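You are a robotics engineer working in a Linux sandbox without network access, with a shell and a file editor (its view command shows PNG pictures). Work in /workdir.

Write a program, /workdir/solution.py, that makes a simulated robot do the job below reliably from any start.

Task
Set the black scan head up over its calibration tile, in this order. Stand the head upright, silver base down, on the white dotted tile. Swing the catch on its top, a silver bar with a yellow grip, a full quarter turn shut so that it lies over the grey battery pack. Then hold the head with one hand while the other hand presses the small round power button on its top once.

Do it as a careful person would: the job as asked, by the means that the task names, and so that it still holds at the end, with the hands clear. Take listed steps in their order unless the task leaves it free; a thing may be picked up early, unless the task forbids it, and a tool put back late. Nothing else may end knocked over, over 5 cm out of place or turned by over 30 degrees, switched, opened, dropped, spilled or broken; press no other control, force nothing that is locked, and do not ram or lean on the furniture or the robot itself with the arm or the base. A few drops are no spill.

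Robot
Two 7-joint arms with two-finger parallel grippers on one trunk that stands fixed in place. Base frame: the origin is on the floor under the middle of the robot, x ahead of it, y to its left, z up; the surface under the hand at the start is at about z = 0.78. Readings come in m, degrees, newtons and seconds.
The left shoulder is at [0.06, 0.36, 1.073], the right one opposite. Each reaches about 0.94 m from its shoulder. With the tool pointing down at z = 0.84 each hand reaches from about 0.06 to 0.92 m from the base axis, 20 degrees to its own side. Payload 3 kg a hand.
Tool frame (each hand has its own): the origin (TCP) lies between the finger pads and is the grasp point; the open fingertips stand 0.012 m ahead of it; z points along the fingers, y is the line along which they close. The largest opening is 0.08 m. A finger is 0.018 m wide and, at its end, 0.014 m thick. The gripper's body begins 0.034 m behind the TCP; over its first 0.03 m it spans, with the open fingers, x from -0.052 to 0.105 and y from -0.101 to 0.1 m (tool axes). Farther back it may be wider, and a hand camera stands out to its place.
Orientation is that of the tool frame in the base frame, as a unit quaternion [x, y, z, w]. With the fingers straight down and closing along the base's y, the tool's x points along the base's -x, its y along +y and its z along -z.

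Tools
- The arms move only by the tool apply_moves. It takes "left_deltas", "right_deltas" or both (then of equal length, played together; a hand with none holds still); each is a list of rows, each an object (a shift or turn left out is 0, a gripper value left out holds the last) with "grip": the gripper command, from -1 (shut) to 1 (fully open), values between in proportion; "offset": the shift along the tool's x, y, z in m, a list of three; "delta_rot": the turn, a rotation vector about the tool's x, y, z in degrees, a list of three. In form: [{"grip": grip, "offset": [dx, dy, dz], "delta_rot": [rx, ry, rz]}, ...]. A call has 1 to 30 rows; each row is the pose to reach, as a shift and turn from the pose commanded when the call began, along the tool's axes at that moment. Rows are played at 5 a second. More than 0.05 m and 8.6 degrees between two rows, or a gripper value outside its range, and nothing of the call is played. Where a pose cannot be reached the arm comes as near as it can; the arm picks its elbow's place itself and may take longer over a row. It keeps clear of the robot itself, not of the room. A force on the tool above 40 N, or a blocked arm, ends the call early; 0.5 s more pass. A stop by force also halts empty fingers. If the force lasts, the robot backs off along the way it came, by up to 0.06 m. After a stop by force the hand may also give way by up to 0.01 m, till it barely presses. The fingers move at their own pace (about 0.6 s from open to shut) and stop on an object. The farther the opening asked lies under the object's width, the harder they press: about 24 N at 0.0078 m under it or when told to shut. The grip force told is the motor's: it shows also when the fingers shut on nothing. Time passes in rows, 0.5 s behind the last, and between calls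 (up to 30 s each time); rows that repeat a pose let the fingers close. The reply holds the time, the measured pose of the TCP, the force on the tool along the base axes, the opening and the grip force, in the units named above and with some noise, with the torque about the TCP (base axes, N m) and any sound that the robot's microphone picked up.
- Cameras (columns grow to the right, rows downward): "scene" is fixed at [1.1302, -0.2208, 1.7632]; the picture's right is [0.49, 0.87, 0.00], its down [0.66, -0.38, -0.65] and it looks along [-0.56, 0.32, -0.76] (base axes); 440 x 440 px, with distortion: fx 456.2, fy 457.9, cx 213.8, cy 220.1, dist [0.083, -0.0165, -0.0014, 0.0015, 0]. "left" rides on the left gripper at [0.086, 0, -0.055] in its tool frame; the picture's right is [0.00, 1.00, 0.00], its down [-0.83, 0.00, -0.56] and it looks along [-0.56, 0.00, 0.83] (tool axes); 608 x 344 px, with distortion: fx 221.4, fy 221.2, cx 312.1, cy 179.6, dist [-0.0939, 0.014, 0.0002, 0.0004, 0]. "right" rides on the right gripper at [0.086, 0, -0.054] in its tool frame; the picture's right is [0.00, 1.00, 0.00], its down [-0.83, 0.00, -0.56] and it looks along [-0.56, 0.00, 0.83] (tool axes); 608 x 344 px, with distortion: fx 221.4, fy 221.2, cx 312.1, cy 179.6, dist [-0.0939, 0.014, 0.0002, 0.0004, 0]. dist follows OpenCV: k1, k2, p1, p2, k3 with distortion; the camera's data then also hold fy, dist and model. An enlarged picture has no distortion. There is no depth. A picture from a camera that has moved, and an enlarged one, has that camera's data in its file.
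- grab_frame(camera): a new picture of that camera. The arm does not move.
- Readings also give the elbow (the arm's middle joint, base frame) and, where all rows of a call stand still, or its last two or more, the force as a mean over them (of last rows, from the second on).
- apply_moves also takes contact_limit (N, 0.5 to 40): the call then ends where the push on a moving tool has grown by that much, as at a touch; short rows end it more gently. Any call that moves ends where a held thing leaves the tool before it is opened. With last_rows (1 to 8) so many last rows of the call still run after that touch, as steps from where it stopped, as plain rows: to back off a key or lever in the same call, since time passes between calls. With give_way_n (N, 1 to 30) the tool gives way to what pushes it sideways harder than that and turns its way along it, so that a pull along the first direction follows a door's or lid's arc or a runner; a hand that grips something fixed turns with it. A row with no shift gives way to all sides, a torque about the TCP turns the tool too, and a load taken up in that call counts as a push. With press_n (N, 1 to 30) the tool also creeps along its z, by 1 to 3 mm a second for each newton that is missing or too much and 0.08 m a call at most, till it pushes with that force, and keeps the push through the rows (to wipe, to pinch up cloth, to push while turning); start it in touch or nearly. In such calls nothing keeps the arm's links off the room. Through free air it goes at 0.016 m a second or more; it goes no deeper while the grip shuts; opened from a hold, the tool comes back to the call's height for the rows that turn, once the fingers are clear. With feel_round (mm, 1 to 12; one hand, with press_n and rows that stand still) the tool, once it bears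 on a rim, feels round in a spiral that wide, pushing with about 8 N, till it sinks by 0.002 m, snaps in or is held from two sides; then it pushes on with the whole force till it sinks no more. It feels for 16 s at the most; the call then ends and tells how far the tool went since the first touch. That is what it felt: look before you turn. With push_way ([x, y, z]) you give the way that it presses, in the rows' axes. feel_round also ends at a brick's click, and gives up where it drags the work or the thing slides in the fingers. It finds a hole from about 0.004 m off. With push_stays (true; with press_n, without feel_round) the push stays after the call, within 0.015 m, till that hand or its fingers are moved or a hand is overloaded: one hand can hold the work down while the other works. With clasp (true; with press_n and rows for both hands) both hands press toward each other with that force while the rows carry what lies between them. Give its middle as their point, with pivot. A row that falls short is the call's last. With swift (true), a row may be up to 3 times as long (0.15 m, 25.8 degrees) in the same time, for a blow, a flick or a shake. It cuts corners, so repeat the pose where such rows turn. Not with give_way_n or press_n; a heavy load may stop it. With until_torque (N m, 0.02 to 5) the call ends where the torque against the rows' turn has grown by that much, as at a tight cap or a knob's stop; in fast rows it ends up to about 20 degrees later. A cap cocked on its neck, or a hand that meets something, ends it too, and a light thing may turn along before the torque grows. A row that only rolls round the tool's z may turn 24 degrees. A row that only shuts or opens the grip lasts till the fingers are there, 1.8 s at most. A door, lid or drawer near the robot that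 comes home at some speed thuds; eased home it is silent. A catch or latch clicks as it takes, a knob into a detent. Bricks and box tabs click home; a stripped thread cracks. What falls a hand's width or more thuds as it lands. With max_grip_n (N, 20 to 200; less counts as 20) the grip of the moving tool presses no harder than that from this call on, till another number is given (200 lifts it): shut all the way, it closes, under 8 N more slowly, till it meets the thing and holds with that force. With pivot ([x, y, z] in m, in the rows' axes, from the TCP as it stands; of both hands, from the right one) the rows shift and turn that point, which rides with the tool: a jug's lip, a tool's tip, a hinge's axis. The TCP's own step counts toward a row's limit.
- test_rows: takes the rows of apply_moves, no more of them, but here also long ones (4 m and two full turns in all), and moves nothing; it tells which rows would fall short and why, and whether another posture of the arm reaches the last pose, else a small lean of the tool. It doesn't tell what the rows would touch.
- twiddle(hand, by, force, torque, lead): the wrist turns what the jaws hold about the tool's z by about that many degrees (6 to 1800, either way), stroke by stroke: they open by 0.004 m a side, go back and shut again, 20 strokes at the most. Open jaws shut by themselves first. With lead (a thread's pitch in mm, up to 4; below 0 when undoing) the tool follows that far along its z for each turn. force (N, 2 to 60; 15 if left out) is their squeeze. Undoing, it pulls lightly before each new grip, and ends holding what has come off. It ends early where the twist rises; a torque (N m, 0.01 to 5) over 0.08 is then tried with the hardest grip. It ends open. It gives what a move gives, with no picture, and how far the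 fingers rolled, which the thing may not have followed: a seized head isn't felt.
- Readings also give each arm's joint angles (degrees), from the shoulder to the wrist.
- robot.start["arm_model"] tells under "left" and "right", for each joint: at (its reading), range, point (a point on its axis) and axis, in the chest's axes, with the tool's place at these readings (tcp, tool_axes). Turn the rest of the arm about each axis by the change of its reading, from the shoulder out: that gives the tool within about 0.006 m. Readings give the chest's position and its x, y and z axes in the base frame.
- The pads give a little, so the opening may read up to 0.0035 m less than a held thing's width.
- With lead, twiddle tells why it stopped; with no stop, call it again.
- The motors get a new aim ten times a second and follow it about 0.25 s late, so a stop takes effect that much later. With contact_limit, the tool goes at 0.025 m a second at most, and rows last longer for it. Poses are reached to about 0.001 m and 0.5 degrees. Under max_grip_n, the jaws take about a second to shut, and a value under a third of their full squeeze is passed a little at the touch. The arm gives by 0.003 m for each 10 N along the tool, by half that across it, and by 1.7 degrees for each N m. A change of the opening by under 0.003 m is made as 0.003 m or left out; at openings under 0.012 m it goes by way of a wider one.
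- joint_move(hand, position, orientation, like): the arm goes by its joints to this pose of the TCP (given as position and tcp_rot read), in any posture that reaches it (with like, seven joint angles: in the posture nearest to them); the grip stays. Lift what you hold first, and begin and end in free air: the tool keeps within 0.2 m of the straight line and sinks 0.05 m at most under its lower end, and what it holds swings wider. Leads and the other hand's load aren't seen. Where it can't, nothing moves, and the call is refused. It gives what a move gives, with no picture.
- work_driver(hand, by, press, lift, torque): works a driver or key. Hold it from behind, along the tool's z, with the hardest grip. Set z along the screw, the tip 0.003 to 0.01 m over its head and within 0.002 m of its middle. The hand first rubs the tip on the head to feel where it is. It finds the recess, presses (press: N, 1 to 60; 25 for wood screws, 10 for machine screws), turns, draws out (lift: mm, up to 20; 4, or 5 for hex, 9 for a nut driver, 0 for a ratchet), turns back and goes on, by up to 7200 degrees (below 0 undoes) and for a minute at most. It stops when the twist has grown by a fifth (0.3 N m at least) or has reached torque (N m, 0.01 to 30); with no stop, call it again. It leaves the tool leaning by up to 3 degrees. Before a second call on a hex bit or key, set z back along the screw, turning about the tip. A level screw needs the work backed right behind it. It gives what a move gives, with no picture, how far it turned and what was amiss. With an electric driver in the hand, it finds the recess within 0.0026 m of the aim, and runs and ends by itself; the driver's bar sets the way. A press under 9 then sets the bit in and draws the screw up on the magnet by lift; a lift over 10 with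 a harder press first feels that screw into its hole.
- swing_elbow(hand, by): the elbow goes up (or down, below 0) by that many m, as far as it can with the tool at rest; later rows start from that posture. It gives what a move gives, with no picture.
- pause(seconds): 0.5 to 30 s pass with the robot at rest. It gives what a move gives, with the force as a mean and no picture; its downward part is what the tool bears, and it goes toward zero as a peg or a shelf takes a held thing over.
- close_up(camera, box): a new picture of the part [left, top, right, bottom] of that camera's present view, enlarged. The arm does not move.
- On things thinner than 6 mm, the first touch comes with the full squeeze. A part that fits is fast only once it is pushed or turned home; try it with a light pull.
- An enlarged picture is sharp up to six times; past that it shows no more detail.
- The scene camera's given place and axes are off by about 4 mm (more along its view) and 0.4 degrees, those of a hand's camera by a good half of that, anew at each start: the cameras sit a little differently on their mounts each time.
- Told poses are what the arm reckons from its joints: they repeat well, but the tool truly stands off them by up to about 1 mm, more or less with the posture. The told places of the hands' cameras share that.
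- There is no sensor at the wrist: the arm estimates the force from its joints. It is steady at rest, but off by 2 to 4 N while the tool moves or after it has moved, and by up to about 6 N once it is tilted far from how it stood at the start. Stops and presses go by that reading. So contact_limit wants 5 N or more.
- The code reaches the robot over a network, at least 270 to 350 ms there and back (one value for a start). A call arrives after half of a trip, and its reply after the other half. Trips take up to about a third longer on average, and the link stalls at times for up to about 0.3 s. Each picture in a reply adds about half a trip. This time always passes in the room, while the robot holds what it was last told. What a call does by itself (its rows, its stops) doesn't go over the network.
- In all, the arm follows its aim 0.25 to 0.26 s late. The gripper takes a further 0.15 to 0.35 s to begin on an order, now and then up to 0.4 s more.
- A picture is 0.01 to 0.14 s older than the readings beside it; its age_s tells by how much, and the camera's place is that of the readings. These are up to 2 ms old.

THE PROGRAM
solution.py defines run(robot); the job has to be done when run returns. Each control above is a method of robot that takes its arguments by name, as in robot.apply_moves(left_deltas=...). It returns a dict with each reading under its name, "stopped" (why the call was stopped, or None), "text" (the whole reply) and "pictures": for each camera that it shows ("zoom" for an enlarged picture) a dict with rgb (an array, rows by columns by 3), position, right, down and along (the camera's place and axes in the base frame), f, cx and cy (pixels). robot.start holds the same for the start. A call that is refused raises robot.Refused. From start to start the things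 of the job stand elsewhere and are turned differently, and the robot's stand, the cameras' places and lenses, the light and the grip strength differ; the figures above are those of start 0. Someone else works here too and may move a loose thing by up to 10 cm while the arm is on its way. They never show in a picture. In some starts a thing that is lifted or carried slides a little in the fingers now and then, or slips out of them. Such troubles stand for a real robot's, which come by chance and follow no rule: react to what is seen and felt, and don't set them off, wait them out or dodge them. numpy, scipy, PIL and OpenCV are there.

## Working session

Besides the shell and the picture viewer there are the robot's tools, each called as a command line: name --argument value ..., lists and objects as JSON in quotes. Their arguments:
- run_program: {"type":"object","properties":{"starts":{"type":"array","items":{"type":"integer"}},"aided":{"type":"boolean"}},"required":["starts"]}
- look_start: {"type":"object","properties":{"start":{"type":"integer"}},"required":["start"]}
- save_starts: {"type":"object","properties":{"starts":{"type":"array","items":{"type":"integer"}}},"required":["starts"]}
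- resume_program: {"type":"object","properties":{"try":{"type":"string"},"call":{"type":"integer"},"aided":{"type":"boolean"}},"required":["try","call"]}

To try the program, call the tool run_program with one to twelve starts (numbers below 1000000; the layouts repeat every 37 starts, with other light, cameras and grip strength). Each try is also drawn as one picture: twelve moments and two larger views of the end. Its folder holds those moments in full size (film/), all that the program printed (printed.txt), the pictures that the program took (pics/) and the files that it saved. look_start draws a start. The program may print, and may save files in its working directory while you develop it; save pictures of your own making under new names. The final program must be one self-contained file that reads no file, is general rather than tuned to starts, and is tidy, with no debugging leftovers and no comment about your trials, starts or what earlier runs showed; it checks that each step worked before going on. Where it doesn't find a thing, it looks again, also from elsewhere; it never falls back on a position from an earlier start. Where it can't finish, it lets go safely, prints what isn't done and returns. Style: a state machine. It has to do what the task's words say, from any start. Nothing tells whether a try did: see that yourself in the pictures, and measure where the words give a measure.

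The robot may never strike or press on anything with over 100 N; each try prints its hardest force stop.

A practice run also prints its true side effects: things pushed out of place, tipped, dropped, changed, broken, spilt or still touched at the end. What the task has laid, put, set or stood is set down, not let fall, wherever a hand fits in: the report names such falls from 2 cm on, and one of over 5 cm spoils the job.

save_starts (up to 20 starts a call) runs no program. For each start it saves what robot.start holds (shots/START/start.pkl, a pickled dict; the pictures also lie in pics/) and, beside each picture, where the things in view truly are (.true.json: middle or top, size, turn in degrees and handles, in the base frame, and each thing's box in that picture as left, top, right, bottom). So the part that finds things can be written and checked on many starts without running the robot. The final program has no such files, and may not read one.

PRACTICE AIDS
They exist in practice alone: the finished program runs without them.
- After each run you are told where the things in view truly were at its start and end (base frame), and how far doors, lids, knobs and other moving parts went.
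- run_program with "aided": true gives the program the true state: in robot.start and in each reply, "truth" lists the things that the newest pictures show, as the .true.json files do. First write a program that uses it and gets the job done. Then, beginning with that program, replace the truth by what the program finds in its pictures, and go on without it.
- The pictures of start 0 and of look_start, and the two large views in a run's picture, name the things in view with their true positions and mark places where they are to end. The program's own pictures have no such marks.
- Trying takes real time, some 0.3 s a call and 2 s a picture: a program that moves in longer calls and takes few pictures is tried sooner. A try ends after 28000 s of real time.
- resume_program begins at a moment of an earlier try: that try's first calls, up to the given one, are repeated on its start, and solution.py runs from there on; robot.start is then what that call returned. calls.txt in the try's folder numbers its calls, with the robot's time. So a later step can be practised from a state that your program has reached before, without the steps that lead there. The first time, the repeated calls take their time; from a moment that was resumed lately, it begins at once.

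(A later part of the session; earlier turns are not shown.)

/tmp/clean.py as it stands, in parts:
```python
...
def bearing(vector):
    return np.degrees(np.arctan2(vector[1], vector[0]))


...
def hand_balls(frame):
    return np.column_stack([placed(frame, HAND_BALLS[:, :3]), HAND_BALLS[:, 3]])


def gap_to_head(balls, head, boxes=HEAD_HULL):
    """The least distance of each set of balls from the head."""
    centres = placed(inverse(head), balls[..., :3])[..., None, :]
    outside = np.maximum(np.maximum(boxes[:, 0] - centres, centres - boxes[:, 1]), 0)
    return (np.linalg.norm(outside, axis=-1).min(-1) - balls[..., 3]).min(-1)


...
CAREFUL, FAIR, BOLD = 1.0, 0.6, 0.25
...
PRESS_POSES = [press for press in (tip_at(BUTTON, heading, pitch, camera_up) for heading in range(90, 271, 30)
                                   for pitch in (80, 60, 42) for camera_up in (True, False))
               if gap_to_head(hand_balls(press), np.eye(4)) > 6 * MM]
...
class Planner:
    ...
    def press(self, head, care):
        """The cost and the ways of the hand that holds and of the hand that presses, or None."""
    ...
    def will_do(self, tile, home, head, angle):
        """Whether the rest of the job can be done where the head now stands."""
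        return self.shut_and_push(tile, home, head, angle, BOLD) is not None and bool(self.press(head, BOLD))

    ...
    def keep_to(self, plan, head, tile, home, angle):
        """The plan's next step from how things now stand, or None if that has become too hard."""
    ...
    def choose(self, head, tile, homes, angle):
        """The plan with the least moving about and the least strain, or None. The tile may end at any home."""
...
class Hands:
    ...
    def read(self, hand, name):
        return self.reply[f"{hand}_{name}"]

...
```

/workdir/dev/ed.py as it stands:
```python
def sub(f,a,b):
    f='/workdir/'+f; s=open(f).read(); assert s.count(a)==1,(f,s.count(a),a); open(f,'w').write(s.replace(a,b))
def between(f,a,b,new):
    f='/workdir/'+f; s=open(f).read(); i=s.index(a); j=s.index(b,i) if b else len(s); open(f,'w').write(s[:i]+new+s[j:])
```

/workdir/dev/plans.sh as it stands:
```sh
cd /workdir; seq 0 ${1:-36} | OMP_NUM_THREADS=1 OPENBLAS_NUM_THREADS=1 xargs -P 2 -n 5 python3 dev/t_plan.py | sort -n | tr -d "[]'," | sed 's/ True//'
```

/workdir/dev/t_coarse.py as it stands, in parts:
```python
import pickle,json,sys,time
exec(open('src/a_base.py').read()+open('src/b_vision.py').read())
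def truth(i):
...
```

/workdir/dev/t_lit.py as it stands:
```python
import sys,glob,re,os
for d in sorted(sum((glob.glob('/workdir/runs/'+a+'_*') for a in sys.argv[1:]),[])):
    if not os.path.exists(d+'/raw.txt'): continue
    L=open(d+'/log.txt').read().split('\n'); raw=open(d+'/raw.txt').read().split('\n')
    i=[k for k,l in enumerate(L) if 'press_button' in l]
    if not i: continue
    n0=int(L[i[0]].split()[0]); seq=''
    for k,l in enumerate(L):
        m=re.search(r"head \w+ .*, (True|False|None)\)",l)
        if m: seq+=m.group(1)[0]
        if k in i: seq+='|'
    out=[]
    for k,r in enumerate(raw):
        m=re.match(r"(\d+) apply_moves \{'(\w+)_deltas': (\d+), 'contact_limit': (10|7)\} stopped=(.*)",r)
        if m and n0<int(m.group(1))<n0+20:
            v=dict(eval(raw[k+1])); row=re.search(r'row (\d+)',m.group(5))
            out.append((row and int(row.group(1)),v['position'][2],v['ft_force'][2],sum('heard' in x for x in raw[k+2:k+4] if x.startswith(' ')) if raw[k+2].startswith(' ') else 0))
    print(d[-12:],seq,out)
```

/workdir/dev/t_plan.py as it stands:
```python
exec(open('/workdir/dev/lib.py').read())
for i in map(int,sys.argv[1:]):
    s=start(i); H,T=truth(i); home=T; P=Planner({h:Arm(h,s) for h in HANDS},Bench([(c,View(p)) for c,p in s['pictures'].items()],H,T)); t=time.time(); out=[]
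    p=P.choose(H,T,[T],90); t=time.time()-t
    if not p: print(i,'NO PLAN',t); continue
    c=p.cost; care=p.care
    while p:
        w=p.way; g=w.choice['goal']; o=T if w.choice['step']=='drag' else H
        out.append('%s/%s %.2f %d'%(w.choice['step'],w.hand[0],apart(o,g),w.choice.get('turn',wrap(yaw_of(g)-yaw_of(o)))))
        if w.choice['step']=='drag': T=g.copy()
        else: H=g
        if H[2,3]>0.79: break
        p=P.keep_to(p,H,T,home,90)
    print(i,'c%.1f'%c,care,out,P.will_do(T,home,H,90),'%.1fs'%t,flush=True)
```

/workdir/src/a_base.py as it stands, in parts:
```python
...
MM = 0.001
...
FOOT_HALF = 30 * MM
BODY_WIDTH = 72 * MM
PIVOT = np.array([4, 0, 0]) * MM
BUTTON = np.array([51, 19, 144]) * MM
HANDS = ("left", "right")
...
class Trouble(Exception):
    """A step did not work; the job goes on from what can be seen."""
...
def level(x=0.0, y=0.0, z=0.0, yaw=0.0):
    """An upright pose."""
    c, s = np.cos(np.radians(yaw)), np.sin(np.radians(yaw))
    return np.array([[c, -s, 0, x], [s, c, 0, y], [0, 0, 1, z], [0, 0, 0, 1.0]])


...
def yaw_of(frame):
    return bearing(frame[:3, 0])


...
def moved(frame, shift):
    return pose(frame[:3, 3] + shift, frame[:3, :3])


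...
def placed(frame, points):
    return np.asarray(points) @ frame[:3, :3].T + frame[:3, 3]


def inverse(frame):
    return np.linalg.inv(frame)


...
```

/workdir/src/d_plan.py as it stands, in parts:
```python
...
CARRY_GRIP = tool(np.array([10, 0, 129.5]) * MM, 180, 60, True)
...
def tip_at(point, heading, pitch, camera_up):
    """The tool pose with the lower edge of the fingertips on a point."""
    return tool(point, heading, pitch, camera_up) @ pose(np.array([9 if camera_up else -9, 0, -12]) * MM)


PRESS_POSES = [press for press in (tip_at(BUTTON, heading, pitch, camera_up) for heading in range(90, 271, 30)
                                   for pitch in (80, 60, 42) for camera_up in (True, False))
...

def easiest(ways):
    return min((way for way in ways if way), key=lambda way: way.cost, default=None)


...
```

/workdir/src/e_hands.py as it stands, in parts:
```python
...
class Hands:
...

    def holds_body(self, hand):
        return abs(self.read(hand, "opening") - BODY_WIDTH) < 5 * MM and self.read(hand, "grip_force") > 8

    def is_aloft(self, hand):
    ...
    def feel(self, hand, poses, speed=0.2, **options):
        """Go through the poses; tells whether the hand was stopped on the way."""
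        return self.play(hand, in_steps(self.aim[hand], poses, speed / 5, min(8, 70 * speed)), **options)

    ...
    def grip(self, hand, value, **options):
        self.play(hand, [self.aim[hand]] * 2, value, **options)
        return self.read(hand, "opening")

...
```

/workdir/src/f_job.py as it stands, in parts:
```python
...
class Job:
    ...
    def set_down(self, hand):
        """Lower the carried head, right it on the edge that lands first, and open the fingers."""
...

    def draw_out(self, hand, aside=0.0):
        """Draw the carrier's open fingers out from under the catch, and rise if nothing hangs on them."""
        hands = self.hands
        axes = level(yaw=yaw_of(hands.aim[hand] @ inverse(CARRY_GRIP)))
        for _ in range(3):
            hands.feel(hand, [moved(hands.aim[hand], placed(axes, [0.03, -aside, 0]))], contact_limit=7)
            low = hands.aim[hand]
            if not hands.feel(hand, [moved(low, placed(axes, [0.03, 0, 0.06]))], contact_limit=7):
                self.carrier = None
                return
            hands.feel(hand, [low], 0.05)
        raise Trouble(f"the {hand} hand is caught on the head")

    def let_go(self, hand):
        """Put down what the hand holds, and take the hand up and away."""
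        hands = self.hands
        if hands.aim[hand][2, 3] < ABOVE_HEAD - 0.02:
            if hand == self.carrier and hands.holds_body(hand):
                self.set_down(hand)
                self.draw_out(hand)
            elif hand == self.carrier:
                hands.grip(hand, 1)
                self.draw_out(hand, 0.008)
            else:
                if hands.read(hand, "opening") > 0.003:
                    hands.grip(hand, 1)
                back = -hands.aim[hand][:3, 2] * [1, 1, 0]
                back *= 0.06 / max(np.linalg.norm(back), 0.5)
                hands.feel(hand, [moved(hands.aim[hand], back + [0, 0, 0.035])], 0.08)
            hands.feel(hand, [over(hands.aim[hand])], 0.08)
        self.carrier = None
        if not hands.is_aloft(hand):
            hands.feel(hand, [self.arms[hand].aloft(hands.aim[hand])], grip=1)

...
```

```bash
cd /workdir; cat dev/lib.py | head -20; python3 - <<'EOF'
exec(open('dev/ed.py').read())
sub('dev/t_plan.py',"p=P.keep_to(p,H,T,home,90)","p=P.keep_to(p,H,T,home,90) or (out.append('NEW') or P.choose(H,T,[home],90))\n        if len(out)>12: break")
sub('dev/t_plan.py',"P.will_do(T,home,H,90),","P.will_do(T,home,H,90),(lambda r:r and '%.1f p%d'%(r[0],np.degrees(np.arcsin(-r[2].choice['press'][2,2]))+.5))(P.press(H,BOLD)),")
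sub('src/d_plan.py',"for pitch in (80, 60, 42) for","for pitch in (41, 30, 20) for")
EOF
sh dev/build.sh;python3 - <<'EOF'
exec(open('/tmp/clean.py').read())
for p in PRESS_POSES: print(round(bearing(p[:3,2]))%360, round(np.degrees(np.arcsin(-p[2,2]))), p[2,0]>0, round(1e3*gap_to_head(hand_balls(p),np.eye(4))),end=' | ')
EOF
echo; sh dev/plans.sh > /tmp/plans_new.txt; cat /tmp/plans_new.txt | cut -c1-200
```

```text
import pickle,json,sys,time,glob,os
exec(''.join(open(f).read() for f in sorted(glob.glob('/workdir/src/*.py'))))
def start(i): return pickle.load(open(f'/workdir/shots/{i}/start.pkl','rb'))
def truth(i):
    T={}
    for c in ['scene','left','right']:
        for t in json.load(open(f'/workdir/shots/{i}/pics/000_{c}.true.json'))['things']: T[t['name']]=t
    h=T['black scan head'];t=T['calibration tile']
    return level(*h['centre'][:2],h['foot_top_z'][0],h['yaw'])@level(-.0025),level(*t['centre'][:2],t['foot_top_z'][0],t['yaw'])
1697 solution.py
120 41 True 8 | 120 41 False 8 | 120 30 False 17 | 120 20 False 9 | 150 41 True 24 | 150 41 False 28 | 150 30 True 19 | 150 30 False 19 | 150 20 True 10 | 150 20 False 10 | 180 41 True 30 | 180 41 False 30 | 180 30 True 24 | 180 30 False 24 | 180 20 True 19 | 180 20 False 19 | 210 41 True 29 | 210 41 False 29 | 210 30 True 22 | 210 30 False 22 | 210 20 True 16 | 210 20 False 16 | 240 41 True 30 | 240 41 False 30 | 240 30 True 25 | 240 30 False 25 | 240 20 True 20 | 240 20 False 20 | 270 41 True 18 | 270 41 False 18 | 270 30 True 25 | 270 30 False 25 | 270 20 True 31 | 270 20 False 31 | 
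0 c4.3 1.0 drag/l 0.12 0 carry/l 0.41 4 1.0 p41 2.1s
1 c0.8 1.0 carry/l 0.29 118 0.5 p41 1.8s
2 c7.1 1.0 drag/l 0.06 0 drag/l 0.06 0 drag/l 0.06 0 carry/l 0.21 24 0.9 p20 3.7s
3 c7.7 1.0 carry/l 0.31 0 drag/l 0.57 -9 carry/l 0.28 -68 0.6 p30 7.1s
4 c6.0 1.0 slide/l 0.19 60 drag/l 0.15 -20 carry/l 0.28 51 0.6 p30 5.6s
5 c8.6 1.0 carry/l 0.13 -30 drag/l 0.06 0 drag/l 0.06 0 drag/l 0.09 20 carry/l 0.25 13 0.8 p41 3.9s
6 c4.1 1.0 drag/l 0.09 -10 carry/l 0.45 104 0.7 p41 1.5s
7 c0.9 1.0 carry/r 0.29 -18 0.4 p41 1.7s
8 c1.6 1.0 carry/l 0.21 56 1.0 p41 0.9s
9 c0.9 1.0 carry/l 0.27 56 0.5 p30 1.6s
10 c0.8 1.0 carry/l 0.22 19 0.5 p30 2.0s
11 c1.2 1.0 carry/r 0.28 20 0.5 p41 1.2s
12 c4.5 1.0 drag/l 0.12 -9 carry/l 0.25 127 0.5 p41 5.9s
13 c2.1 1.0 carry/r 0.06 60 carry/l 0.36 -106 0.5 p41 7.0s
14 c3.1 1.0 drag/l 0.03 0 carry/r 0.18 -5 0.6 p41 1.9s
15 c4.0 1.0 carry/r 0.12 -30 drag/l 0.03 0 carry/l 0.24 14 0.7 p41 7.8s
16 c5.1 1.0 drag/l 0.30 -20 carry/r 0.25 60 0.7 p41 4.1s
17 c2.6 1.0 drag/r 0.03 0 carry/l 0.29 81 0.7 p41 2.4s
18 c2.5 1.0 drag/l 0.03 0 carry/r 0.43 20 0.5 p41 6.3s
19 c0.9 1.0 carry/l 0.22 71 0.5 p41 1.6s
20 c7.9 1.0 slide/l 0.06 30 drag/r 0.06 0 drag/r 0.06 0 drag/r 0.06 0 carry/r 0.20 44 0.6 p41 11.7s
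21 c5.4 1.0 drag/l 0.12 -19 carry/r 0.24 -22 0.5 p41 5.5s
22 c3.1 1.0 slide/l 0.19 0 carry/r 0.23 -30 0.5 p41 11.8s
23 c7.2 1.0 slide/r 0.13 -30 drag/l 0.15 -20 carry/r 0.18 -30 0.8 p41 5.7s
24 c2.7 1.0 drag/l 0.03 0 carry/l 0.27 150 0.6 p41 1.8s
25 c2.6 1.0 drag/l 0.03 0 carry/l 0.28 46 0.7 p41 1.8s
26 c6.5 1.0 carry/l 0.13 30 drag/l 0.30 10 carry/r 0.22 -245 0.8 p41 5.8s
27 c2.8 1.0 slide/r 0.13 30 carry/l 0.32 6 0.8 p41 4.4s
28 c2.4 1.0 drag/l 0.03 0 carry/l 0.28 132 0.6 p41 4.0s
29 c5.2 1.0 drag/l 0.21 20 carry/l 0.53 212 0.9 p41 1.8s
30 c5.2 1.0 drag/l 0.27 -10 carry/r 0.21 1 1.0 p30 4.9s
31 c8.4 1.0 drag/l 0.06 0 NEW carry/l 0.30 90 drag/l 0.18 -20 carry/l 0.26 -70 1.6 p20 3.7s
32 c7.1 1.0 carry/r 0.08 60 drag/l 0.21 9 carry/l 0.45 60 0.9 p30 3.2s
33 c5.9 1.0 carry/r 0.13 -120 drag/l 0.15 0 carry/l 0.31 -32 0.7 p20 7.6s
34 c2.4 1.0 drag/l 0.03 0 carry/l 0.28 23 0.7 p41 2.6s
35 c0.9 1.0 carry/r 0.19 -25 0.6 p41 2.4s
36 c4.6 1.0 drag/r 0.09 -20 carry/l 0.23 82 0.5 p41 5.8s
```

```bash
cd /workdir; sed -n 1,50p src/b_vision.py; sed -n 60,193p src/c_arm.py; python3 dev/raw.py 036_start251 30 46 | cut -c1-250
```

```text
# ---------------------------------------------------------------- the look of the head and the tile

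def rectangle_edges(x0, x1, y0, y1, z, bright_inside):
    """Points on a level rectangle (mm), each with the direction in which it gets darker."""
    xs, ys = np.arange(x0 + 2, x1 - 1, 2.0), np.arange(y0 + 2, y1 - 1, 2.0)
    sides = [(grid(xs, y0, z), -90), (grid(xs, y1, z), 90), (grid(x0, ys, z), 180), (grid(x1, ys, z), 0)]
    sign = 1 if bright_inside else -1
    return np.vstack([np.hstack([points, np.tile(sign * unit(out), (len(points), 1))])
                      for points, out in sides])


def line_edges(start, end, count):
    """Points on a level line (mm) that has its dark side on the left."""
    points = np.linspace([*start, 0], [*end, 0], count)
    return np.hstack([points * MM, np.tile(unit(bearing(points[-1] - points[0]) + 90), (count, 1))])


def circle_edges(x, y, z, radius, bright_inside, count):
    out = np.array([unit(angle) for angle in np.arange(count) * 360 / count])
    return np.hstack([(np.array([x, y, z]) + out * radius) * MM, out if bright_inside else -out])


LABEL_CENTRE = np.array([-38.2, 0, 176]) * MM
LABEL_EDGES = rectangle_edges(-61.4, -15.0, -15.2, 15.2, 176, True)
DISPLAY_EDGES = rectangle_edges(13.7, 70, -24.3, -2.6, 142.2, False)
HEAD_EDGES = np.vstack([LABEL_EDGES, DISPLAY_EDGES[DISPLAY_EDGES[:, 0] < 69 * MM],
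                        circle_edges(5.2, 18, 142.5, 2.8, True, 8), circle_edges(5.2, 27, 142.5, 2.8, True, 8)])
HEAD_WHITE = grid(np.arange(-56, -19, 6), np.arange(-11, 12, 5.5), 176)
HEAD_DARK = np.vstack([grid(np.arange(-60, -14, 7), [-19.5, 19.5], 176), grid([-65, -11], [-12, 0, 12], 176),
                       grid(np.arange(20, 69, 8), [-30, 2, 32], 142), grid([22, 32, 66], [10, 18, 25], 142),
                       grid(np.arange(-66, -10, 9), [-32, 32], 140)])
HEAD_CYAN = grid(np.arange(19, 66, 3), [-15, -12], 142)
HEAD_YELLOW = grid([2, 6], [-2, 2], 197)
HEAD_BOXES = np.array([[[-30, -30, 0], [30, 30, 21]], [[-70, -52, 21], [78, 52, 60]],
                       [[-74, -36, 60], [74, 36, 141]], [[-68, -22, 141], [-5, 22, 175]]]) * MM
HEAD_HULL = np.array([[[-81, -54, 0], [84, 54, 66]], [[-74, -36, 66], [84, 36, 143]],
                      [[-68, -25, 143], [-3, 25, 181]], [[-16, -20, 143], [11, 7, 198]]]) * MM
CATCH_BOXES = np.array([[[-50, -5, 177], [7, 5, 181]], [[-19, -4.5, 181], [7, 4.5, 197]]]) * MM
DISPLAY = grid(np.arange(17, 68, 1.5), np.arange(-18, -8, 1.5), 142)

TILE_DOTS = grid(np.arange(-36, 37, 12), np.arange(-23, 38, 12), 16)
TILE_RIM = rectangle_edges(-49.3, 49.3, -49.3, 49.3, 16, True)[::2]
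TILE_EDGES = np.vstack([circle_edges(*dot / MM, 2.3, False, 4) for dot in TILE_DOTS])
TILE_LOOKALIKES = np.array([level(*(shift + [0, MM]), 0, yaw) @ level(0, -MM)
                            for shift in grid(*[np.arange(-24, 25, 12)] * 2) for yaw in range(0, 360, 90)])

PAD_PLANE = pose((9 * MM, 0, 0), np.roll(np.eye(3), 1, 0))
PAD_OUTLINE = np.vstack([line_edges((40.5, -14.3), (47, -7.5), 10), line_edges((49.4, -4.5), (49.4, 7), 12),
                         line_edges((47, 8.6), (41, 8.6), 5)])
class Way:
    """A way through tool poses that an arm can follow; `posture` is how it begins."""
    hand: str
    poses: list
    cost: float
    posture: np.ndarray
    steps: list
    balls: list
    choice: dict = field(default_factory=dict)

    def balls_at(self, index):
        """The balls round the arm at one of the poses."""
        return self.balls[np.argmin([abs(step - self.poses[index]).max() for step in self.steps])]


class Arm:
    """The kinematics of one arm."""

    def __init__(self, hand, start):
        model = start["arm_model"][hand]
        chest = pose(start["chest position"], np.transpose(start["chest axes"]))
        self.hand = hand
        self.at, self.range = np.array(model["at"]), np.array(model["range"])
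        self.points = placed(chest, model["point"])
        self.axes = np.array(model["axis"]) @ chest[:3, :3].T
        self.to_rest = inverse(chest @ pose(model["tcp"], np.transpose(model["tool_axes"])))
        self.shoulder, self.elbow, self.wrist = self.points[[0, 3, 4]]
        self.upper, self.lower = (np.linalg.norm(end - self.elbow) for end in (self.shoulder, self.wrist))
        self.straight = angle_about(self.axes[3], self.wrist - self.elbow, self.elbow - self.shoulder)
        wrist = placed(self.to_rest, self.wrist)
        self.wrist_back, self.wrist_aside = -wrist[2], np.hypot(*wrist[:2])

    def spare(self, poses):
        """How much reach the arm has to spare at each pose."""
        poses = np.asarray(poses)
        along = poses[..., :3, 2]
        line = poses[..., :3, 3] - self.wrist_back * along - self.shoulder
        ahead = dots(line, along)
        return self.upper + self.lower - np.hypot(ahead, np.sqrt(dots(line, line) - ahead ** 2) - self.wrist_aside)

    def aloft(self, frame):
        """A pose above the given one, from which the arm is free to swing."""
        out = (frame[:3, 3] - self.shoulder) * [1, 1, 0]
        inward = np.clip(np.linalg.norm(out) - 0.62, 0, 0.1)
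        return moved(frame, [0, 0, max(ALOFT_Z - frame[2, 3], 0.02)] - inward * unit(bearing(out)))

    def rest(self):
        """The way to a pose high up on the arm's own side."""
        outward = 20 * np.sign(self.shoulder[1])
        return self.way([tool(self.shoulder + 0.32 * unit(outward) + [0, 0, 0.3], outward, 90, False)], [], 0)

    def postures(self, poses, margin):
        """All postures that reach the poses within the joints' ranges, with the last joint in small steps.

        Gives for each the number of its pose, its joint angles, its elbow and the balls round its forearm.
        """
        axes, middle, half = self.axes, self.range.mean(1), np.ptp(self.range, axis=1) / 2
        motion = np.asarray(poses) @ self.to_rest
        steps = np.radians(np.arange(margin - half[6], half[6] - margin, 3) + middle[6] - self.at[6])
        number, turns = np.repeat(np.arange(len(poses)), len(steps)), np.tile(steps, len(poses))[:, None]

        def readings():
            joints = slice(7 - turns.shape[1], 7)
            return wrap(self.at[joints] + np.degrees(turns) - middle[joints]) + middle[joints]

        def in_range():
            joints = slice(7 - turns.shape[1], 7)
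            return (abs(readings() - middle[joints]) <= half[joints] - margin + 1e-6).all(1)

        def from_hand(vector, joints):
            """Where a vector fixed to an earlier link points, given the turns of the joints after it."""
            for joint in joints:
                vector = spin(axes[joint], -turns[:, joint - 7], vector)
            return np.einsum("nij,nj->ni", motion[number, :3, :3], vector)

        up, down = self.shoulder - self.elbow, self.wrist - self.elbow
        shoulder = np.einsum("nji,nj->ni", motion[:, :3, :3], self.shoulder - motion[:, :3, 3])
        line = spin(axes[6], turns[:, 0], shoulder[number] - self.points[6]) + self.points[6] - self.wrist
        cosine = (dots(line, line) - self.upper ** 2 - self.lower ** 2) / (2 * self.upper * self.lower)
        number, turns, line, cosine = (values[abs(cosine) < 1] for values in (number, turns, line, cosine))
        fourth = self.straight + np.arccos(cosine)
        wrist_turns = two_turns(axes[4], axes[5], line, spin(axes[3], -fourth, up) - down)
        number, turns = np.tile(number, 2), np.column_stack([np.tile(fourth, 2), *wrist_turns, np.tile(turns[:, 0], 2)])
        keep = in_range()
        number, turns = number[keep], turns[keep]

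        along, across = from_hand(axes[2], range(3, 7)), from_hand(axes[3], range(3, 7))
        first, second = two_turns(axes[0], axes[1], axes[2], along)
        third = angle_about(axes[2], axes[3], spin(axes[1], -second, spin(axes[0], -first, np.tile(across, (2, 1)))))
        number, turns = np.tile(number, 2), np.column_stack([first, second, third, np.tile(turns, (2, 1))])
        keep = in_range()
        number, turns = number[keep], turns[keep]
        elbows = self.shoulder - from_hand(up, range(3, 7))
        lines = np.stack([from_hand(down, range(4, 7)), from_hand(axes[5], [6])], 1)
        centres = elbows[:, None] + FOREARM_BALLS[:, :2] @ lines
        return number, readings(), elbows, np.dstack([centres, np.tile(FOREARM_BALLS[:, 2], (len(centres), 1))])

    def reaches(self, poses, care):
        """Whether some posture reaches each of the poses. `care` scales the margins to be kept."""
        return self.spare(poses).min() > 0.012 * care and len(set(self.postures(poses, 8 * care)[0])) == len(poses)

    def way(self, poses, heads, care):
        """The way through the poses from the best first posture, or None.

        From there on the robot moves its joints as little as it can. `heads` are the poses that
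        the head takes meanwhile.
        """
        if not self.reaches(poses, care):
            return None
        steps = [poses[0]] + in_steps(poses[0], poses[1:], 0.08, 20)
        number, joints, elbows, forearms = self.postures(steps, 8 * care)
        margins = np.minimum(joints - self.range[:, 0], self.range[:, 1] - joints)
        bend = joints[:, 3] - self.at[3] - np.degrees(self.straight)
        strain = (np.exp(-margins / 15).sum(1) + 2 * np.exp(-bend / 20)
                  + 4 * np.maximum(self.shoulder[2] + 0.1 - elbows[:, 2], 0)
                  + 0.1 * (((joints - EASY_POSTURE) / 90)[:, :5] ** 2).sum(1))
        lowest = (forearms[..., 2] - forearms[..., 3]).min(1) - BENCH_Z
        tracks, costs = [np.flatnonzero(number == 0)], 0.0
        for k, step in enumerate(steps):
            here = np.flatnonzero(number == k)
            if not len(here):
                return None
            jumps = cdist(joints[tracks[-1]], joints[here])
            now, jump = here[jumps.argmin(1)], jumps.min(1)
            clear = lowest[now] > 0.045 + 0.025 * care
            if heads and lowest[now].min() < 0.23:
                clear &= gap_to_head(forearms[now], min(heads, key=lambda head: apart(head, step))) > 0.01 + 0.01 * care
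            costs = costs + np.where(clear & (jump < 55), strain[now] + (jump / 60) ** 2, np.inf)
            tracks.append(now)
            if not np.isfinite(costs.min()):
                return None
        picks = [track[costs.argmin()] for track in tracks[1:]]
        balls = [np.vstack([hand_balls(step), forearms[pick]]) for step, pick in zip(steps, picks)]
        return Way(self.hand, poses, costs.min() / len(steps), joints[picks[0]], steps, balls)
31  {left: 1}     [[0.3588 -0.1336 0.949] [-0.2 1.0 -1.7] 0.0799 0.1 [45.4 19.7 22.9 112.9 -40.7 65.3 -50.7]]
32  {left: 2 contact_limit: 8}     [[0.3761 -0.1192 0.9095] [-2.9 -0.2 -1.0] 0.0799 0.1 [44.3 22.6 21.1 114.9 -44.0 60.6 -48.9]]
33  {left: 2}     [[0.3762 -0.1196 0.9098] [-2.6 0.2 -0.8] 0.0739 23.8 [44.3 22.6 21.1 114.8 -44.0 60.6 -49.0]]
34  {left: 3}     [[0.3763 -0.1202 0.938] [-0.8 -0.8 -20.3] 0.0739 24.1 [43.7 19.7 22.0 114.5 -41.7 62.7 -51.6]]
36  {left: 28} stopped=stopped in row 5 left hand: the held thing left the tool; the commanded pose is now the measured one    [[0.4204 -0.0769 0.9552] [-2.7 -3.4 -4.1] 0.0533 23.8 [40.7 18.4 18.7 112.6 -35.1 67.4 -41.1]]
37 joint_move {hand: right}     [[0.3605 -0.4697 1.3729] [0.0 -1.2 0.0] 0.0799 0.0 [-11.0 -33.9 -5.1 105.5 -3.0 108.4 4.2]]
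38  {left: 2}     [[0.4195 -0.0751 0.9529] [-0.3 1.8 -2.2] 0.0799 0.1 [40.5 18.8 18.8 112.2 -34.4 68.2 -42.0]]
39  {left: 1 contact_limit: 7}     [[0.3977 -0.0971 0.9526] [-0.7 0.5 -2.7] 0.0799 0.0 [42.7 20.3 20.0 110.1 -33.9 70.2 -39.7]]
40  {left: 2 contact_limit: 7} stopped=stopped in row 1 left hand: the force on the tool changed by as much as was asked; the comm    [[0.3978 -0.0972 0.9539] [-0.5 -1.1 -2.6] 0.0799 0.1 [42.6 20.1 20.0 110.2 -33.9 70.1 -39.7]]
    heard: click
41  {left: 1}     [[0.399 -0.0997 0.9539] [-1.1 0.6 -3.4] 0.0799 0.1 [43.0 20.4 19.9 109.8 -34.6 70.2 -38.9]]
42  {left: 1 contact_limit: 7} stopped=stopped in row 1 left hand: the force on the tool changed by as much as was asked; the comm    [[0.3873 -0.1098 0.9533] [-2.1 -0.5 -1.0] 0.0799 0.0 [44.0 21.1 20.4 108.9 -34.5 71.0 -37.7]]
43  {left: 2 contact_limit: 7} stopped=stopped in row 1 left hand: the force on the tool changed by as much as was asked; the comm    [[0.3875 -0.1105 0.9548] [-2.3 0.3 -1.3] 0.0799 0.0 [44.1 21.0 20.4 108.8 -34.6 71.2 -37.7]]
44  {left: 1}     [[0.3873 -0.1093 0.9528] [-1.0 -0.8 -0.2] 0.0799 0.0 [44.0 21.1 20.4 109.0 -34.5 71.1 -37.6]]
45  {left: 1 contact_limit: 7} stopped=stopped in row 1 left hand: the force on the tool changed by as much as was asked; the comm    [[0.3821 -0.1149 0.953] [-1.6 -1.0 -1.3] 0.0799 0.1 [44.5 21.5 20.7 108.4 -34.4 71.5 -37.1]]
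46  {left: 2 contact_limit: 7} stopped=stopped in row 1 left hand: the force on the tool changed by as much as was asked; the comm    [[0.382 -0.1153 0.9537] [-0.6 -1.0 -2.4] 0.0799 0.0 [44.5 21.5 20.7 108.3 -34.4 71.6 -37.1]]
```

```bash
cd /workdir; python3 - <<'EOF'
exec(open('dev/ed.py').read())
between('src/d_plan.py',"PRESS_POSES = [","\n\ndef easiest",'''# The fingers lie flat and press with their smooth sides; under their rubber pads the button may switch twice.
PRESS_SLANTS = ((40, True), (40, False), (30, True), (30, False), (20, True))
PRESS_POSES = [press for press in (tip_at(BUTTON, heading, *slant) for heading in range(90, 271, 30)
                                   for slant in PRESS_SLANTS) if gap_to_head(hand_balls(press), np.eye(4)) > 12 * MM]
''')
between('src/f_job.py',"    def draw_out(","    def let_go(",'''    def draw_out(self, hand, aside=0.0, beyond_catch=False):
        """Draw the carrier's open fingers out from under the catch, and rise if nothing hangs on them."""
        hands = self.hands
        axes = level(yaw=yaw_of(hands.aim[hand] @ inverse(CARRY_GRIP)))
        for back in (0.0 if beyond_catch else 0.03, 0.03, 0.03):
            if back:
                hands.feel(hand, [moved(hands.aim[hand], placed(axes, [back, -aside, 0]))], contact_limit=7)
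            low = hands.aim[hand]
            if not hands.feel(hand, [moved(low, placed(axes, [back, 0, 0.06]))], contact_limit=7):
                self.carrier = None
                return
            hands.feel(hand, [low], 0.05)
        raise Trouble(f"the {hand} hand is caught on the head")

''')
sub('src/f_job.py','''            if hand == self.carrier and hands.holds_body(hand):
                self.set_down(hand)
                self.draw_out(hand)
            elif hand == self.carrier:
                hands.grip(hand, 1)
                self.draw_out(hand, 0.008)
''','''            if hand == self.carrier and hands.holds_body(hand):
                self.set_down(hand)
                self.draw_out(hand)
            elif hand == self.carrier:
                on_pack = hands.holds(hand, PACK_WIDTH)
                hands.grip(hand, 1)
                self.draw_out(hand, 0.008, on_pack)
''')
sub('src/e_hands.py','''    def holds_body(self, hand):
        return abs(self.read(hand, "opening") - BODY_WIDTH) < 5 * MM and self.read(hand, "grip_force") > 8
''','''    def holds(self, hand, width):
        return abs(self.read(hand, "opening") - width) < 7 * MM and self.read(hand, "grip_force") > 8

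    def holds_body(self, hand):
        return self.holds(hand, BODY_WIDTH)
''')
sub('src/a_base.py',"BODY_WIDTH = 72 * MM\n","BODY_WIDTH = 72 * MM\nPACK_WIDTH = 49 * MM\n")
EOF
sed -i 's/abs(self.read(hand, "opening") - width) < 7 \* MM/abs(self.read(hand, "opening") - width) < 5 * MM/' src/e_hands.py
sh dev/build.sh log; sh dev/plans.sh > /tmp/plans_new2.txt; diff /tmp/plans_new.txt /tmp/plans_new2.txt | grep '>' | awk '{NF--; print}' > /tmp/a; awk '{NF--; print "> "$0}' /tmp/plans_new.txt | sed 's/p41/p40/' > /tmp/b; grep -vxFf /tmp/b /tmp/a; grep -c . /tmp/plans_new2.txt; grep -E "False|NO" /tmp/plans_new2.txt
```

```text
1760 solution.py
> 2 c7.1 1.0 drag/l 0.06 0 drag/l 0.06 0 drag/l 0.06 0 carry/l 0.21 24 0.9 p30
> 3 c7.7 1.0 carry/l 0.31 0 drag/l 0.57 -9 carry/l 0.28 -68 0.6 p40
> 7 c1.0 1.0 carry/r 0.29 -18 0.5 p40
> 14 c3.2 1.0 drag/l 0.03 0 carry/r 0.20 -5 0.6 p40
> 15 c4.0 1.0 carry/r 0.12 -30 drag/l 0.03 0 carry/l 0.24 14 0.8 p40
> 16 c5.1 1.0 drag/l 0.30 -20 carry/r 0.25 60 0.7 p30
> 17 c2.6 1.0 drag/r 0.03 0 carry/l 0.29 81 0.8 p40
> 23 c7.2 1.0 slide/r 0.13 -30 drag/l 0.15 -20 carry/r 0.18 -30 0.8 p30
> 24 c2.7 1.0 drag/l 0.03 0 carry/l 0.28 150 0.7 p40
> 30 c5.2 1.0 drag/l 0.27 -10 carry/r 0.21 1 1.0 p40
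> 31 c8.4 1.0 drag/l 0.06 0 NEW carry/l 0.30 90 drag/l 0.18 -20 carry/l 0.26 -70 1.6 p30
> 33 c5.9 1.0 carry/r 0.13 -120 drag/l 0.15 0 carry/l 0.31 -32 0.7 p30
> 36 c4.7 1.0 drag/r 0.09 -20 carry/l 0.23 82 0.6 p40
37
```

run_program --starts '[251,300,301,302,303,304,305,306,307,327]'

```text
start 251: the program ran to its end; ended at 201 s after 109 calls; force stops 0; side effects: none; picture: runs/051_start251/film.png
truly, at the start (base frame, m): black scan head middle [0.383, -0.115, 0.868], turned -142.0 degrees; calibration tile middle [0.921, 0.211, 0.788], turned 48.0 degrees; pack catch lever middle [0.374, -0.106, 0.964], turned to 90.0 degrees (shut 0.0, open 90.0); scan head power button middle [0.357, -0.16, 0.923], slid to -0.0 (shut 0.0, open 0.002); battery pack middle [0.413, -0.092, 0.939], turned -142.0 degrees
truly, at the end (base frame, m): black scan head middle [0.923, 0.217, 0.884], turned 62.0 degrees; calibration tile middle [0.921, 0.213, 0.788], turned 61.0 degrees; pack catch lever middle [0.918, 0.207, 0.98], turned to 0.0 degrees (shut 0.0, open 90.0); scan head power button middle [0.928, 0.268, 0.939], slid to -0.0 (shut 0.0, open 0.002); battery pack middle [0.905, 0.183, 0.955], turned 62.0 degrees
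truly, parts that move: pack catch lever turns from 0 (shut) to 90 (open) degrees: 90 at the start, -0 to 90 on the way, 0 at the end; scan head power button slides from 0 (shut) to 2 (open) mm: -0 at the start, -0 to 1.5 on the way, -0 at the end; parts scale tare button slides from 0 (shut) to 2 (open) mm: -0 at the start, -0 to -0 on the way, -0 at the end; reset button slides from 0 (shut) to 4 (open) mm: -0 at the start, -0 to -0 on the way, -0 at the end; hatch down button slides from 0 (shut) to 4 (open) mm: -0 at the start, -0 to -0 on the way, -0 at the end
Done: the head stands on the tile
Done: the catch is shut
Done: the power button was pressed
Done: the tile is in its place

start 300: the program ran to its end; ended at 250 s after 130 calls; force stops 0; side effects: none; picture: runs/051_start300/film.png
truly, at the start (base frame, m): black scan head middle [0.769, -0.042, 0.868], turned -14.0 degrees; calibration tile middle [0.882, 0.156, 0.788], turned -65.0 degrees; pack catch lever middle [0.768, -0.055, 0.964], turned to 90.0 degrees (shut 0.0, open 90.0); scan head power button middle [0.821, -0.036, 0.923], slid to -0.0 (shut 0.0, open 0.002); battery pack middle [0.733, -0.033, 0.939], turned -14.0 degrees
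truly, at the end (base frame, m): black scan head middle [0.919, 0.196, 0.884], turned -75.0 degrees; calibration tile middle [0.916, 0.199, 0.788], turned -75.0 degrees; pack catch lever middle [0.916, 0.206, 0.98], turned to 0.0 degrees (shut 0.0, open 90.0); scan head power button middle [0.951, 0.154, 0.939], slid to -0.0 (shut 0.0, open 0.002); battery pack middle [0.909, 0.232, 0.955], turned -75.0 degrees
truly, parts that move: pack catch lever turns from 0 (shut) to 90 (open) degrees: 90 at the start, -0 to 90 on the way, 0 at the end; scan head power button slides from 0 (shut) to 2 (open) mm: -0 at the start, -0 to 1.5 on the way, -0 at the end
drag_tile: the tile lies elsewhere than it was thought to
Done: the head stands on the tile
Done: the catch is shut
Done: the power button was pressed
Done: the tile is in its place

start 301: the program ran to its end; ended at 288 s after 165 calls; force stops 0; side effects: none; picture: runs/051_start301/film.png
truly, at the start (base frame, m): black scan head middle [0.646, 0.12, 0.868], turned 85.0 degrees; calibration tile middle [0.938, 0.095, 0.788], turned 136.0 degrees; pack catch lever middle [0.658, 0.12, 0.964], turned to 90.0 degrees (shut 0.0, open 90.0); scan head power button middle [0.631, 0.169, 0.923], slid to -0.0 (shut 0.0, open 0.002); battery pack middle [0.643, 0.082, 0.939], turned 85.0 degrees
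truly, at the end (base frame, m): black scan head middle [0.94, 0.098, 0.884], turned 66.0 degrees; calibration tile middle [0.939, 0.096, 0.788], turned 155.0 degrees; pack catch lever middle [0.936, 0.088, 0.98], turned to 0.0 degrees (shut 0.0, open 90.0); scan head power button middle [0.943, 0.15, 0.939], slid to -0.0 (shut 0.0, open 0.002); battery pack middle [0.925, 0.063, 0.955], turned 66.0 degrees
truly, parts that move: pack catch lever turns from 0 (shut) to 90 (open) degrees: 90 at the start, -0 to 90 on the way, 0 at the end; scan head power button slides from 0 (shut) to 2 (open) mm: -0 at the start, -0 to 1.5 on the way, -0 at the end; emergency stop button slides from 0 (shut) to 8 (open) mm: 0 at the start, 0 to 0 on the way, 0 at the end; reset button slides from 0 (shut) to 4 (open) mm: -0 at the start, -0 to -0 on the way, -0 at the end; hatch down button slides from 0 (shut) to 4 (open) mm: -0 at the start, -0 to -0 on the way, -0 at the end
Done: the head stands on the tile
Done: the catch is shut
Done: the power button was pressed
Done: the tile is in its place

start 302: the program ran to its end; ended at 218 s after 123 calls; force stops 0; side effects: none; picture: runs/051_start302/film.png
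truly, at the start (base frame, m): black scan head middle [0.509, -0.122, 0.868], turned 166.0 degrees; calibration tile middle [0.837, 0.259, 0.788], turned -82.0 degrees; pack catch lever middle [0.51, -0.109, 0.964], turned to 90.0 degrees (shut 0.0, open 90.0); scan head power button middle [0.457, -0.129, 0.923], slid to -0.0 (shut 0.0, open 0.002); battery pack middle [0.546, -0.131, 0.939], turned 166.0 degrees
truly, at the end (base frame, m): black scan head middle [0.837, 0.255, 0.884], turned -81.0 degrees; calibration tile middle [0.837, 0.259, 0.788], turned -83.0 degrees; pack catch lever middle [0.835, 0.265, 0.98], turned to 0.0 degrees (shut 0.0, open 90.0); scan head power button middle [0.863, 0.21, 0.939], slid to -0.0 (shut 0.0, open 0.002); battery pack middle [0.831, 0.292, 0.955], turned -81.0 degrees
truly, parts that move: pack catch lever turns from 0 (shut) to 90 (open) degrees: 90 at the start, -0 to 90 on the way, 0 at the end; scan head power button slides from 0 (shut) to 2 (open) mm: -0 at the start, -0 to 1.5 on the way, -0 at the end
Done: the head stands on the tile
Done: the catch is shut
Done: the power button was pressed
Done: the tile is in its place

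start 303: the program ran to its end; ended at 123 s after 64 calls; force stops 0; side effects: none; picture: runs/051_start303/film.png
truly, at the start (base frame, m): black scan head middle [0.47, -0.096, 0.868], turned -75.0 degrees; calibration tile middle [0.666, 0.122, 0.788], turned -21.0 degrees; pack catch lever middle [0.458, -0.1, 0.964], turned to 90.0 degrees (shut 0.0, open 90.0); scan head power button middle [0.501, -0.137, 0.923], slid to -0.0 (shut 0.0, open 0.002); battery pack middle [0.46, -0.059, 0.939], turned -75.0 degrees
truly, at the end (base frame, m): black scan head middle [0.667, 0.122, 0.884], turned -96.0 degrees; calibration tile middle [0.666, 0.122, 0.788], turned -21.0 degrees; pack catch lever middle [0.668, 0.133, 0.98], turned to 0.0 degrees (shut 0.0, open 90.0); scan head power button middle [0.681, 0.072, 0.939], slid to -0.0 (shut 0.0, open 0.002); battery pack middle [0.671, 0.16, 0.955], turned -96.0 degrees
truly, parts that move: pack catch lever turns from 0 (shut) to 90 (open) degrees: 90 at the start, -0 to 90 on the way, 0 at the end; scan head power button slides from 0 (shut) to 2 (open) mm: -0 at the start, -0 to 1.5 on the way, -0 at the end
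Done: the head stands on the tile
Done: the catch is shut
Done: the power button was pressed
Done: the tile is in its place

start 304: the program ran to its end; ended at 129 s after 73 calls; force stops 0; side effects: none; picture: runs/051_start304/film.png
truly, at the start (base frame, m): black scan head middle [0.641, 0.103, 0.868], turned 19.0 degrees; calibration tile middle [0.771, 0.268, 0.788], turned 28.0 degrees; pack catch lever middle [0.646, 0.092, 0.964], turned to 90.0 degrees (shut 0.0, open 90.0); scan head power button middle [0.68, 0.137, 0.923], slid to -0.0 (shut 0.0, open 0.002); battery pack middle [0.605, 0.09, 0.939], turned 19.0 degrees
truly, at the end (base frame, m): black scan head middle [0.771, 0.269, 0.884], turned 73.0 degrees; calibration tile middle [0.772, 0.268, 0.788], turned 28.0 degrees; pack catch lever middle [0.768, 0.259, 0.98], turned to 0.0 degrees (shut 0.0, open 90.0); scan head power button middle [0.767, 0.321, 0.939], slid to -0.0 (shut 0.0, open 0.002); battery pack middle [0.761, 0.233, 0.955], turned 73.0 degrees
truly, parts that move: pack catch lever turns from 0 (shut) to 90 (open) degrees: 90 at the start, -0 to 90 on the way, 0 at the end; scan head power button slides from 0 (shut) to 2 (open) mm: -0 at the start, -0 to 1.3 on the way, -0 at the end
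Done: the head stands on the tile
Done: the catch is shut
Done: the power button was pressed
Done: the tile is in its place

start 305: the program ran to its end; ended at 115 s after 66 calls; force stops 0; side effects: none; picture: runs/051_start305/film.png
truly, at the start (base frame, m): black scan head middle [0.506, -0.021, 0.868], turned 40.0 degrees; calibration tile middle [0.728, 0.129, 0.788], turned -101.0 degrees; pack catch lever middle [0.515, -0.03, 0.964], turned to 90.0 degrees (shut 0.0, open 90.0); scan head power button middle [0.531, 0.024, 0.923], slid to -0.0 (shut 0.0, open 0.002); battery pack middle [0.476, -0.046, 0.939], turned 40.0 degrees
truly, at the end (base frame, m): black scan head middle [0.73, 0.131, 0.884], turned 94.0 degrees; calibration tile middle [0.728, 0.13, 0.788], turned -101.0 degrees; pack catch lever middle [0.731, 0.12, 0.98], turned to 0.0 degrees (shut 0.0, open 90.0); scan head power button middle [0.708, 0.178, 0.939], slid to -0.0 (shut 0.0, open 0.002); battery pack middle [0.733, 0.093, 0.955], turned 94.0 degrees
truly, parts that move: pack catch lever turns from 0 (shut) to 90 (open) degrees: 90 at the start, -0 to 90 on the way, 0 at the end; scan head power button slides from 0 (shut) to 2 (open) mm: -0 at the start, -0 to 1.5 on the way, -0 at the end
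Done: the head stands on the tile
Done: the catch is shut
Done: the power button was pressed
Done: the tile is in its place

start 306: the program ran to its end; ended at 114 s after 68 calls; force stops 0; side effects: none; picture: runs/051_start306/film.png
truly, at the start (base frame, m): black scan head middle [0.604, -0.008, 0.868], turned 62.0 degrees; calibration tile middle [0.682, 0.199, 0.788], turned -56.0 degrees; pack catch lever middle [0.616, -0.013, 0.964], turned to 90.0 degrees (shut 0.0, open 90.0); scan head power button middle [0.61, 0.044, 0.923], slid to -0.0 (shut 0.0, open 0.002); battery pack middle [0.586, -0.042, 0.939], turned 62.0 degrees
truly, at the end (base frame, m): black scan head middle [0.682, 0.202, 0.884], turned 80.0 degrees; calibration tile middle [0.682, 0.199, 0.788], turned -56.0 degrees; pack catch lever middle [0.68, 0.191, 0.98], turned to 0.0 degrees (shut 0.0, open 90.0); scan head power button middle [0.672, 0.253, 0.939], slid to -0.0 (shut 0.0, open 0.002); battery pack middle [0.676, 0.164, 0.955], turned 80.0 degrees
truly, parts that move: pack catch lever turns from 0 (shut) to 90 (open) degrees: 90 at the start, -0 to 90 on the way, 0 at the end; scan head power button slides from 0 (shut) to 2 (open) mm: -0 at the start, -0 to 1.4 on the way, -0 at the end
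Done: the head stands on the tile
Done: the catch is shut
Done: the power button was pressed
Done: the tile is in its place

start 307: the program ran to its end; ended at 125 s after 69 calls; force stops 0; side effects: none; picture: runs/051_start307/film.png
truly, at the start (base frame, m): black scan head middle [0.691, -0.137, 0.868], turned -111.0 degrees; calibration tile middle [0.739, 0.141, 0.788], turned -18.0 degrees; pack catch lever middle [0.679, -0.134, 0.964], turned to 90.0 degrees (shut 0.0, open 90.0); scan head power button middle [0.692, -0.189, 0.923], slid to -0.0 (shut 0.0, open 0.002)
truly, at the end (base frame, m): black scan head middle [0.742, 0.143, 0.884], turned -93.0 degrees; calibration tile middle [0.739, 0.141, 0.788], turned -18.0 degrees; pack catch lever middle [0.742, 0.154, 0.98], turned to 0.0 degrees (shut 0.0, open 90.0); scan head power button middle [0.758, 0.094, 0.939], slid to -0.0 (shut 0.0, open 0.002); battery pack middle [0.744, 0.181, 0.955], turned -93.0 degrees
truly, parts that move: pack catch lever turns from 0 (shut) to 90 (open) degrees: 90 at the start, -0 to 90 on the way, 0 at the end; scan head power button slides from 0 (shut) to 2 (open) mm: -0 at the start, -0 to 1.5 on the way, -0 at the end
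Done: the head stands on the tile
Done: the catch is shut
Done: the power button was pressed
Done: the tile is in its place

start 327: the program ran to its end; ended at 224 s after 128 calls; force stops 0; side effects: none; picture: runs/051_start327/film.png
truly, at the start (base frame, m): black scan head middle [0.435, 0.241, 0.868], turned -47.0 degrees; calibration tile middle [0.691, 0.525, 0.788], turned 170.0 degrees; pack catch lever middle [0.427, 0.231, 0.964], turned to 90.0 degrees (shut 0.0, open 90.0); scan head power button middle [0.482, 0.218, 0.923], slid to -0.0 (shut 0.0, open 0.002); battery pack middle [0.408, 0.268, 0.939], turned -47.0 degrees
truly, at the end (base frame, m): black scan head middle [0.694, 0.522, 0.884], turned -22.0 degrees; calibration tile middle [0.689, 0.524, 0.788], turned 155.0 degrees; pack catch lever middle [0.684, 0.526, 0.98], turned to 0.0 degrees (shut 0.0, open 90.0); scan head power button middle [0.746, 0.521, 0.939], slid to -0.0 (shut 0.0, open 0.002); battery pack middle [0.659, 0.537, 0.955], turned -22.0 degrees; marker pen middle [0.75, 0.2, 0.789], turned -168.0 degrees
truly, parts that move: pack catch lever turns from 0 (shut) to 90 (open) degrees: 90 at the start, -0 to 90 on the way, 0 at the end; scan head power button slides from 0 (shut) to 2 (open) mm: -0 at the start, -0 to 1.5 on the way, -0 at the end; emergency stop button slides from 0 (shut) to 8 (open) mm: 0 at the start, 0 to 0 on the way, 0 at the end; reset button slides from 0 (shut) to 4 (open) mm: -0 at the start, -0 to -0 on the way, -0 at the end; near clamp lever turns from 0 (shut) to 90 (open) degrees: 0 at the start, 0 to 0 on the way, 0 at the end
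Done: the head stands on the tile
Done: the catch is shut
Done: the power button was pressed
Done: the tile is in its place
```

```bash
cd /workdir; python3 dev/t_lit.py 051; grep -c TROUBLE runs/051*/log.txt; grep -l "left the tool" runs/051*/raw.txt
```

```text
051_start251 TTTTTT|TNFF [(16, 0.9524, 5.3, 1)]
051_start300 NTNTTTTTT|TNFF [(None, 0.9526, 9.3, 1)]
051_start301 TTTTTTTTT|TTFF [(15, 0.9536, 5.0, 1)]
051_start302 TTTTTTTTT|TNFF [(16, 0.9522, 2.6, 1)]
051_start303 TTTTTT|TNF [(16, 0.9532, 0.4, 1)]
051_start304 TTTTTT|TNF [(16, 0.9532, 5.8, 1)]
051_start305 TTTTTT|TNF [(16, 0.9534, 1.2, 1)]
051_start306 TTTTTT|TNF [(15, 0.9539, 2.8, 1)]
051_start307 TTTTTT|TNF [(16, 0.9539, 1.0, 1)]
051_start327 TTTTTTTTT|TTFF [(None, 0.9517, 8.8, 1)]
runs/051_start251/log.txt:0
runs/051_start300/log.txt:1
runs/051_start301/log.txt:0
runs/051_start302/log.txt:0
runs/051_start303/log.txt:0
runs/051_start304/log.txt:0
runs/051_start305/log.txt:0
runs/051_start306/log.txt:0
runs/051_start307/log.txt:0
runs/051_start327/log.txt:0
```

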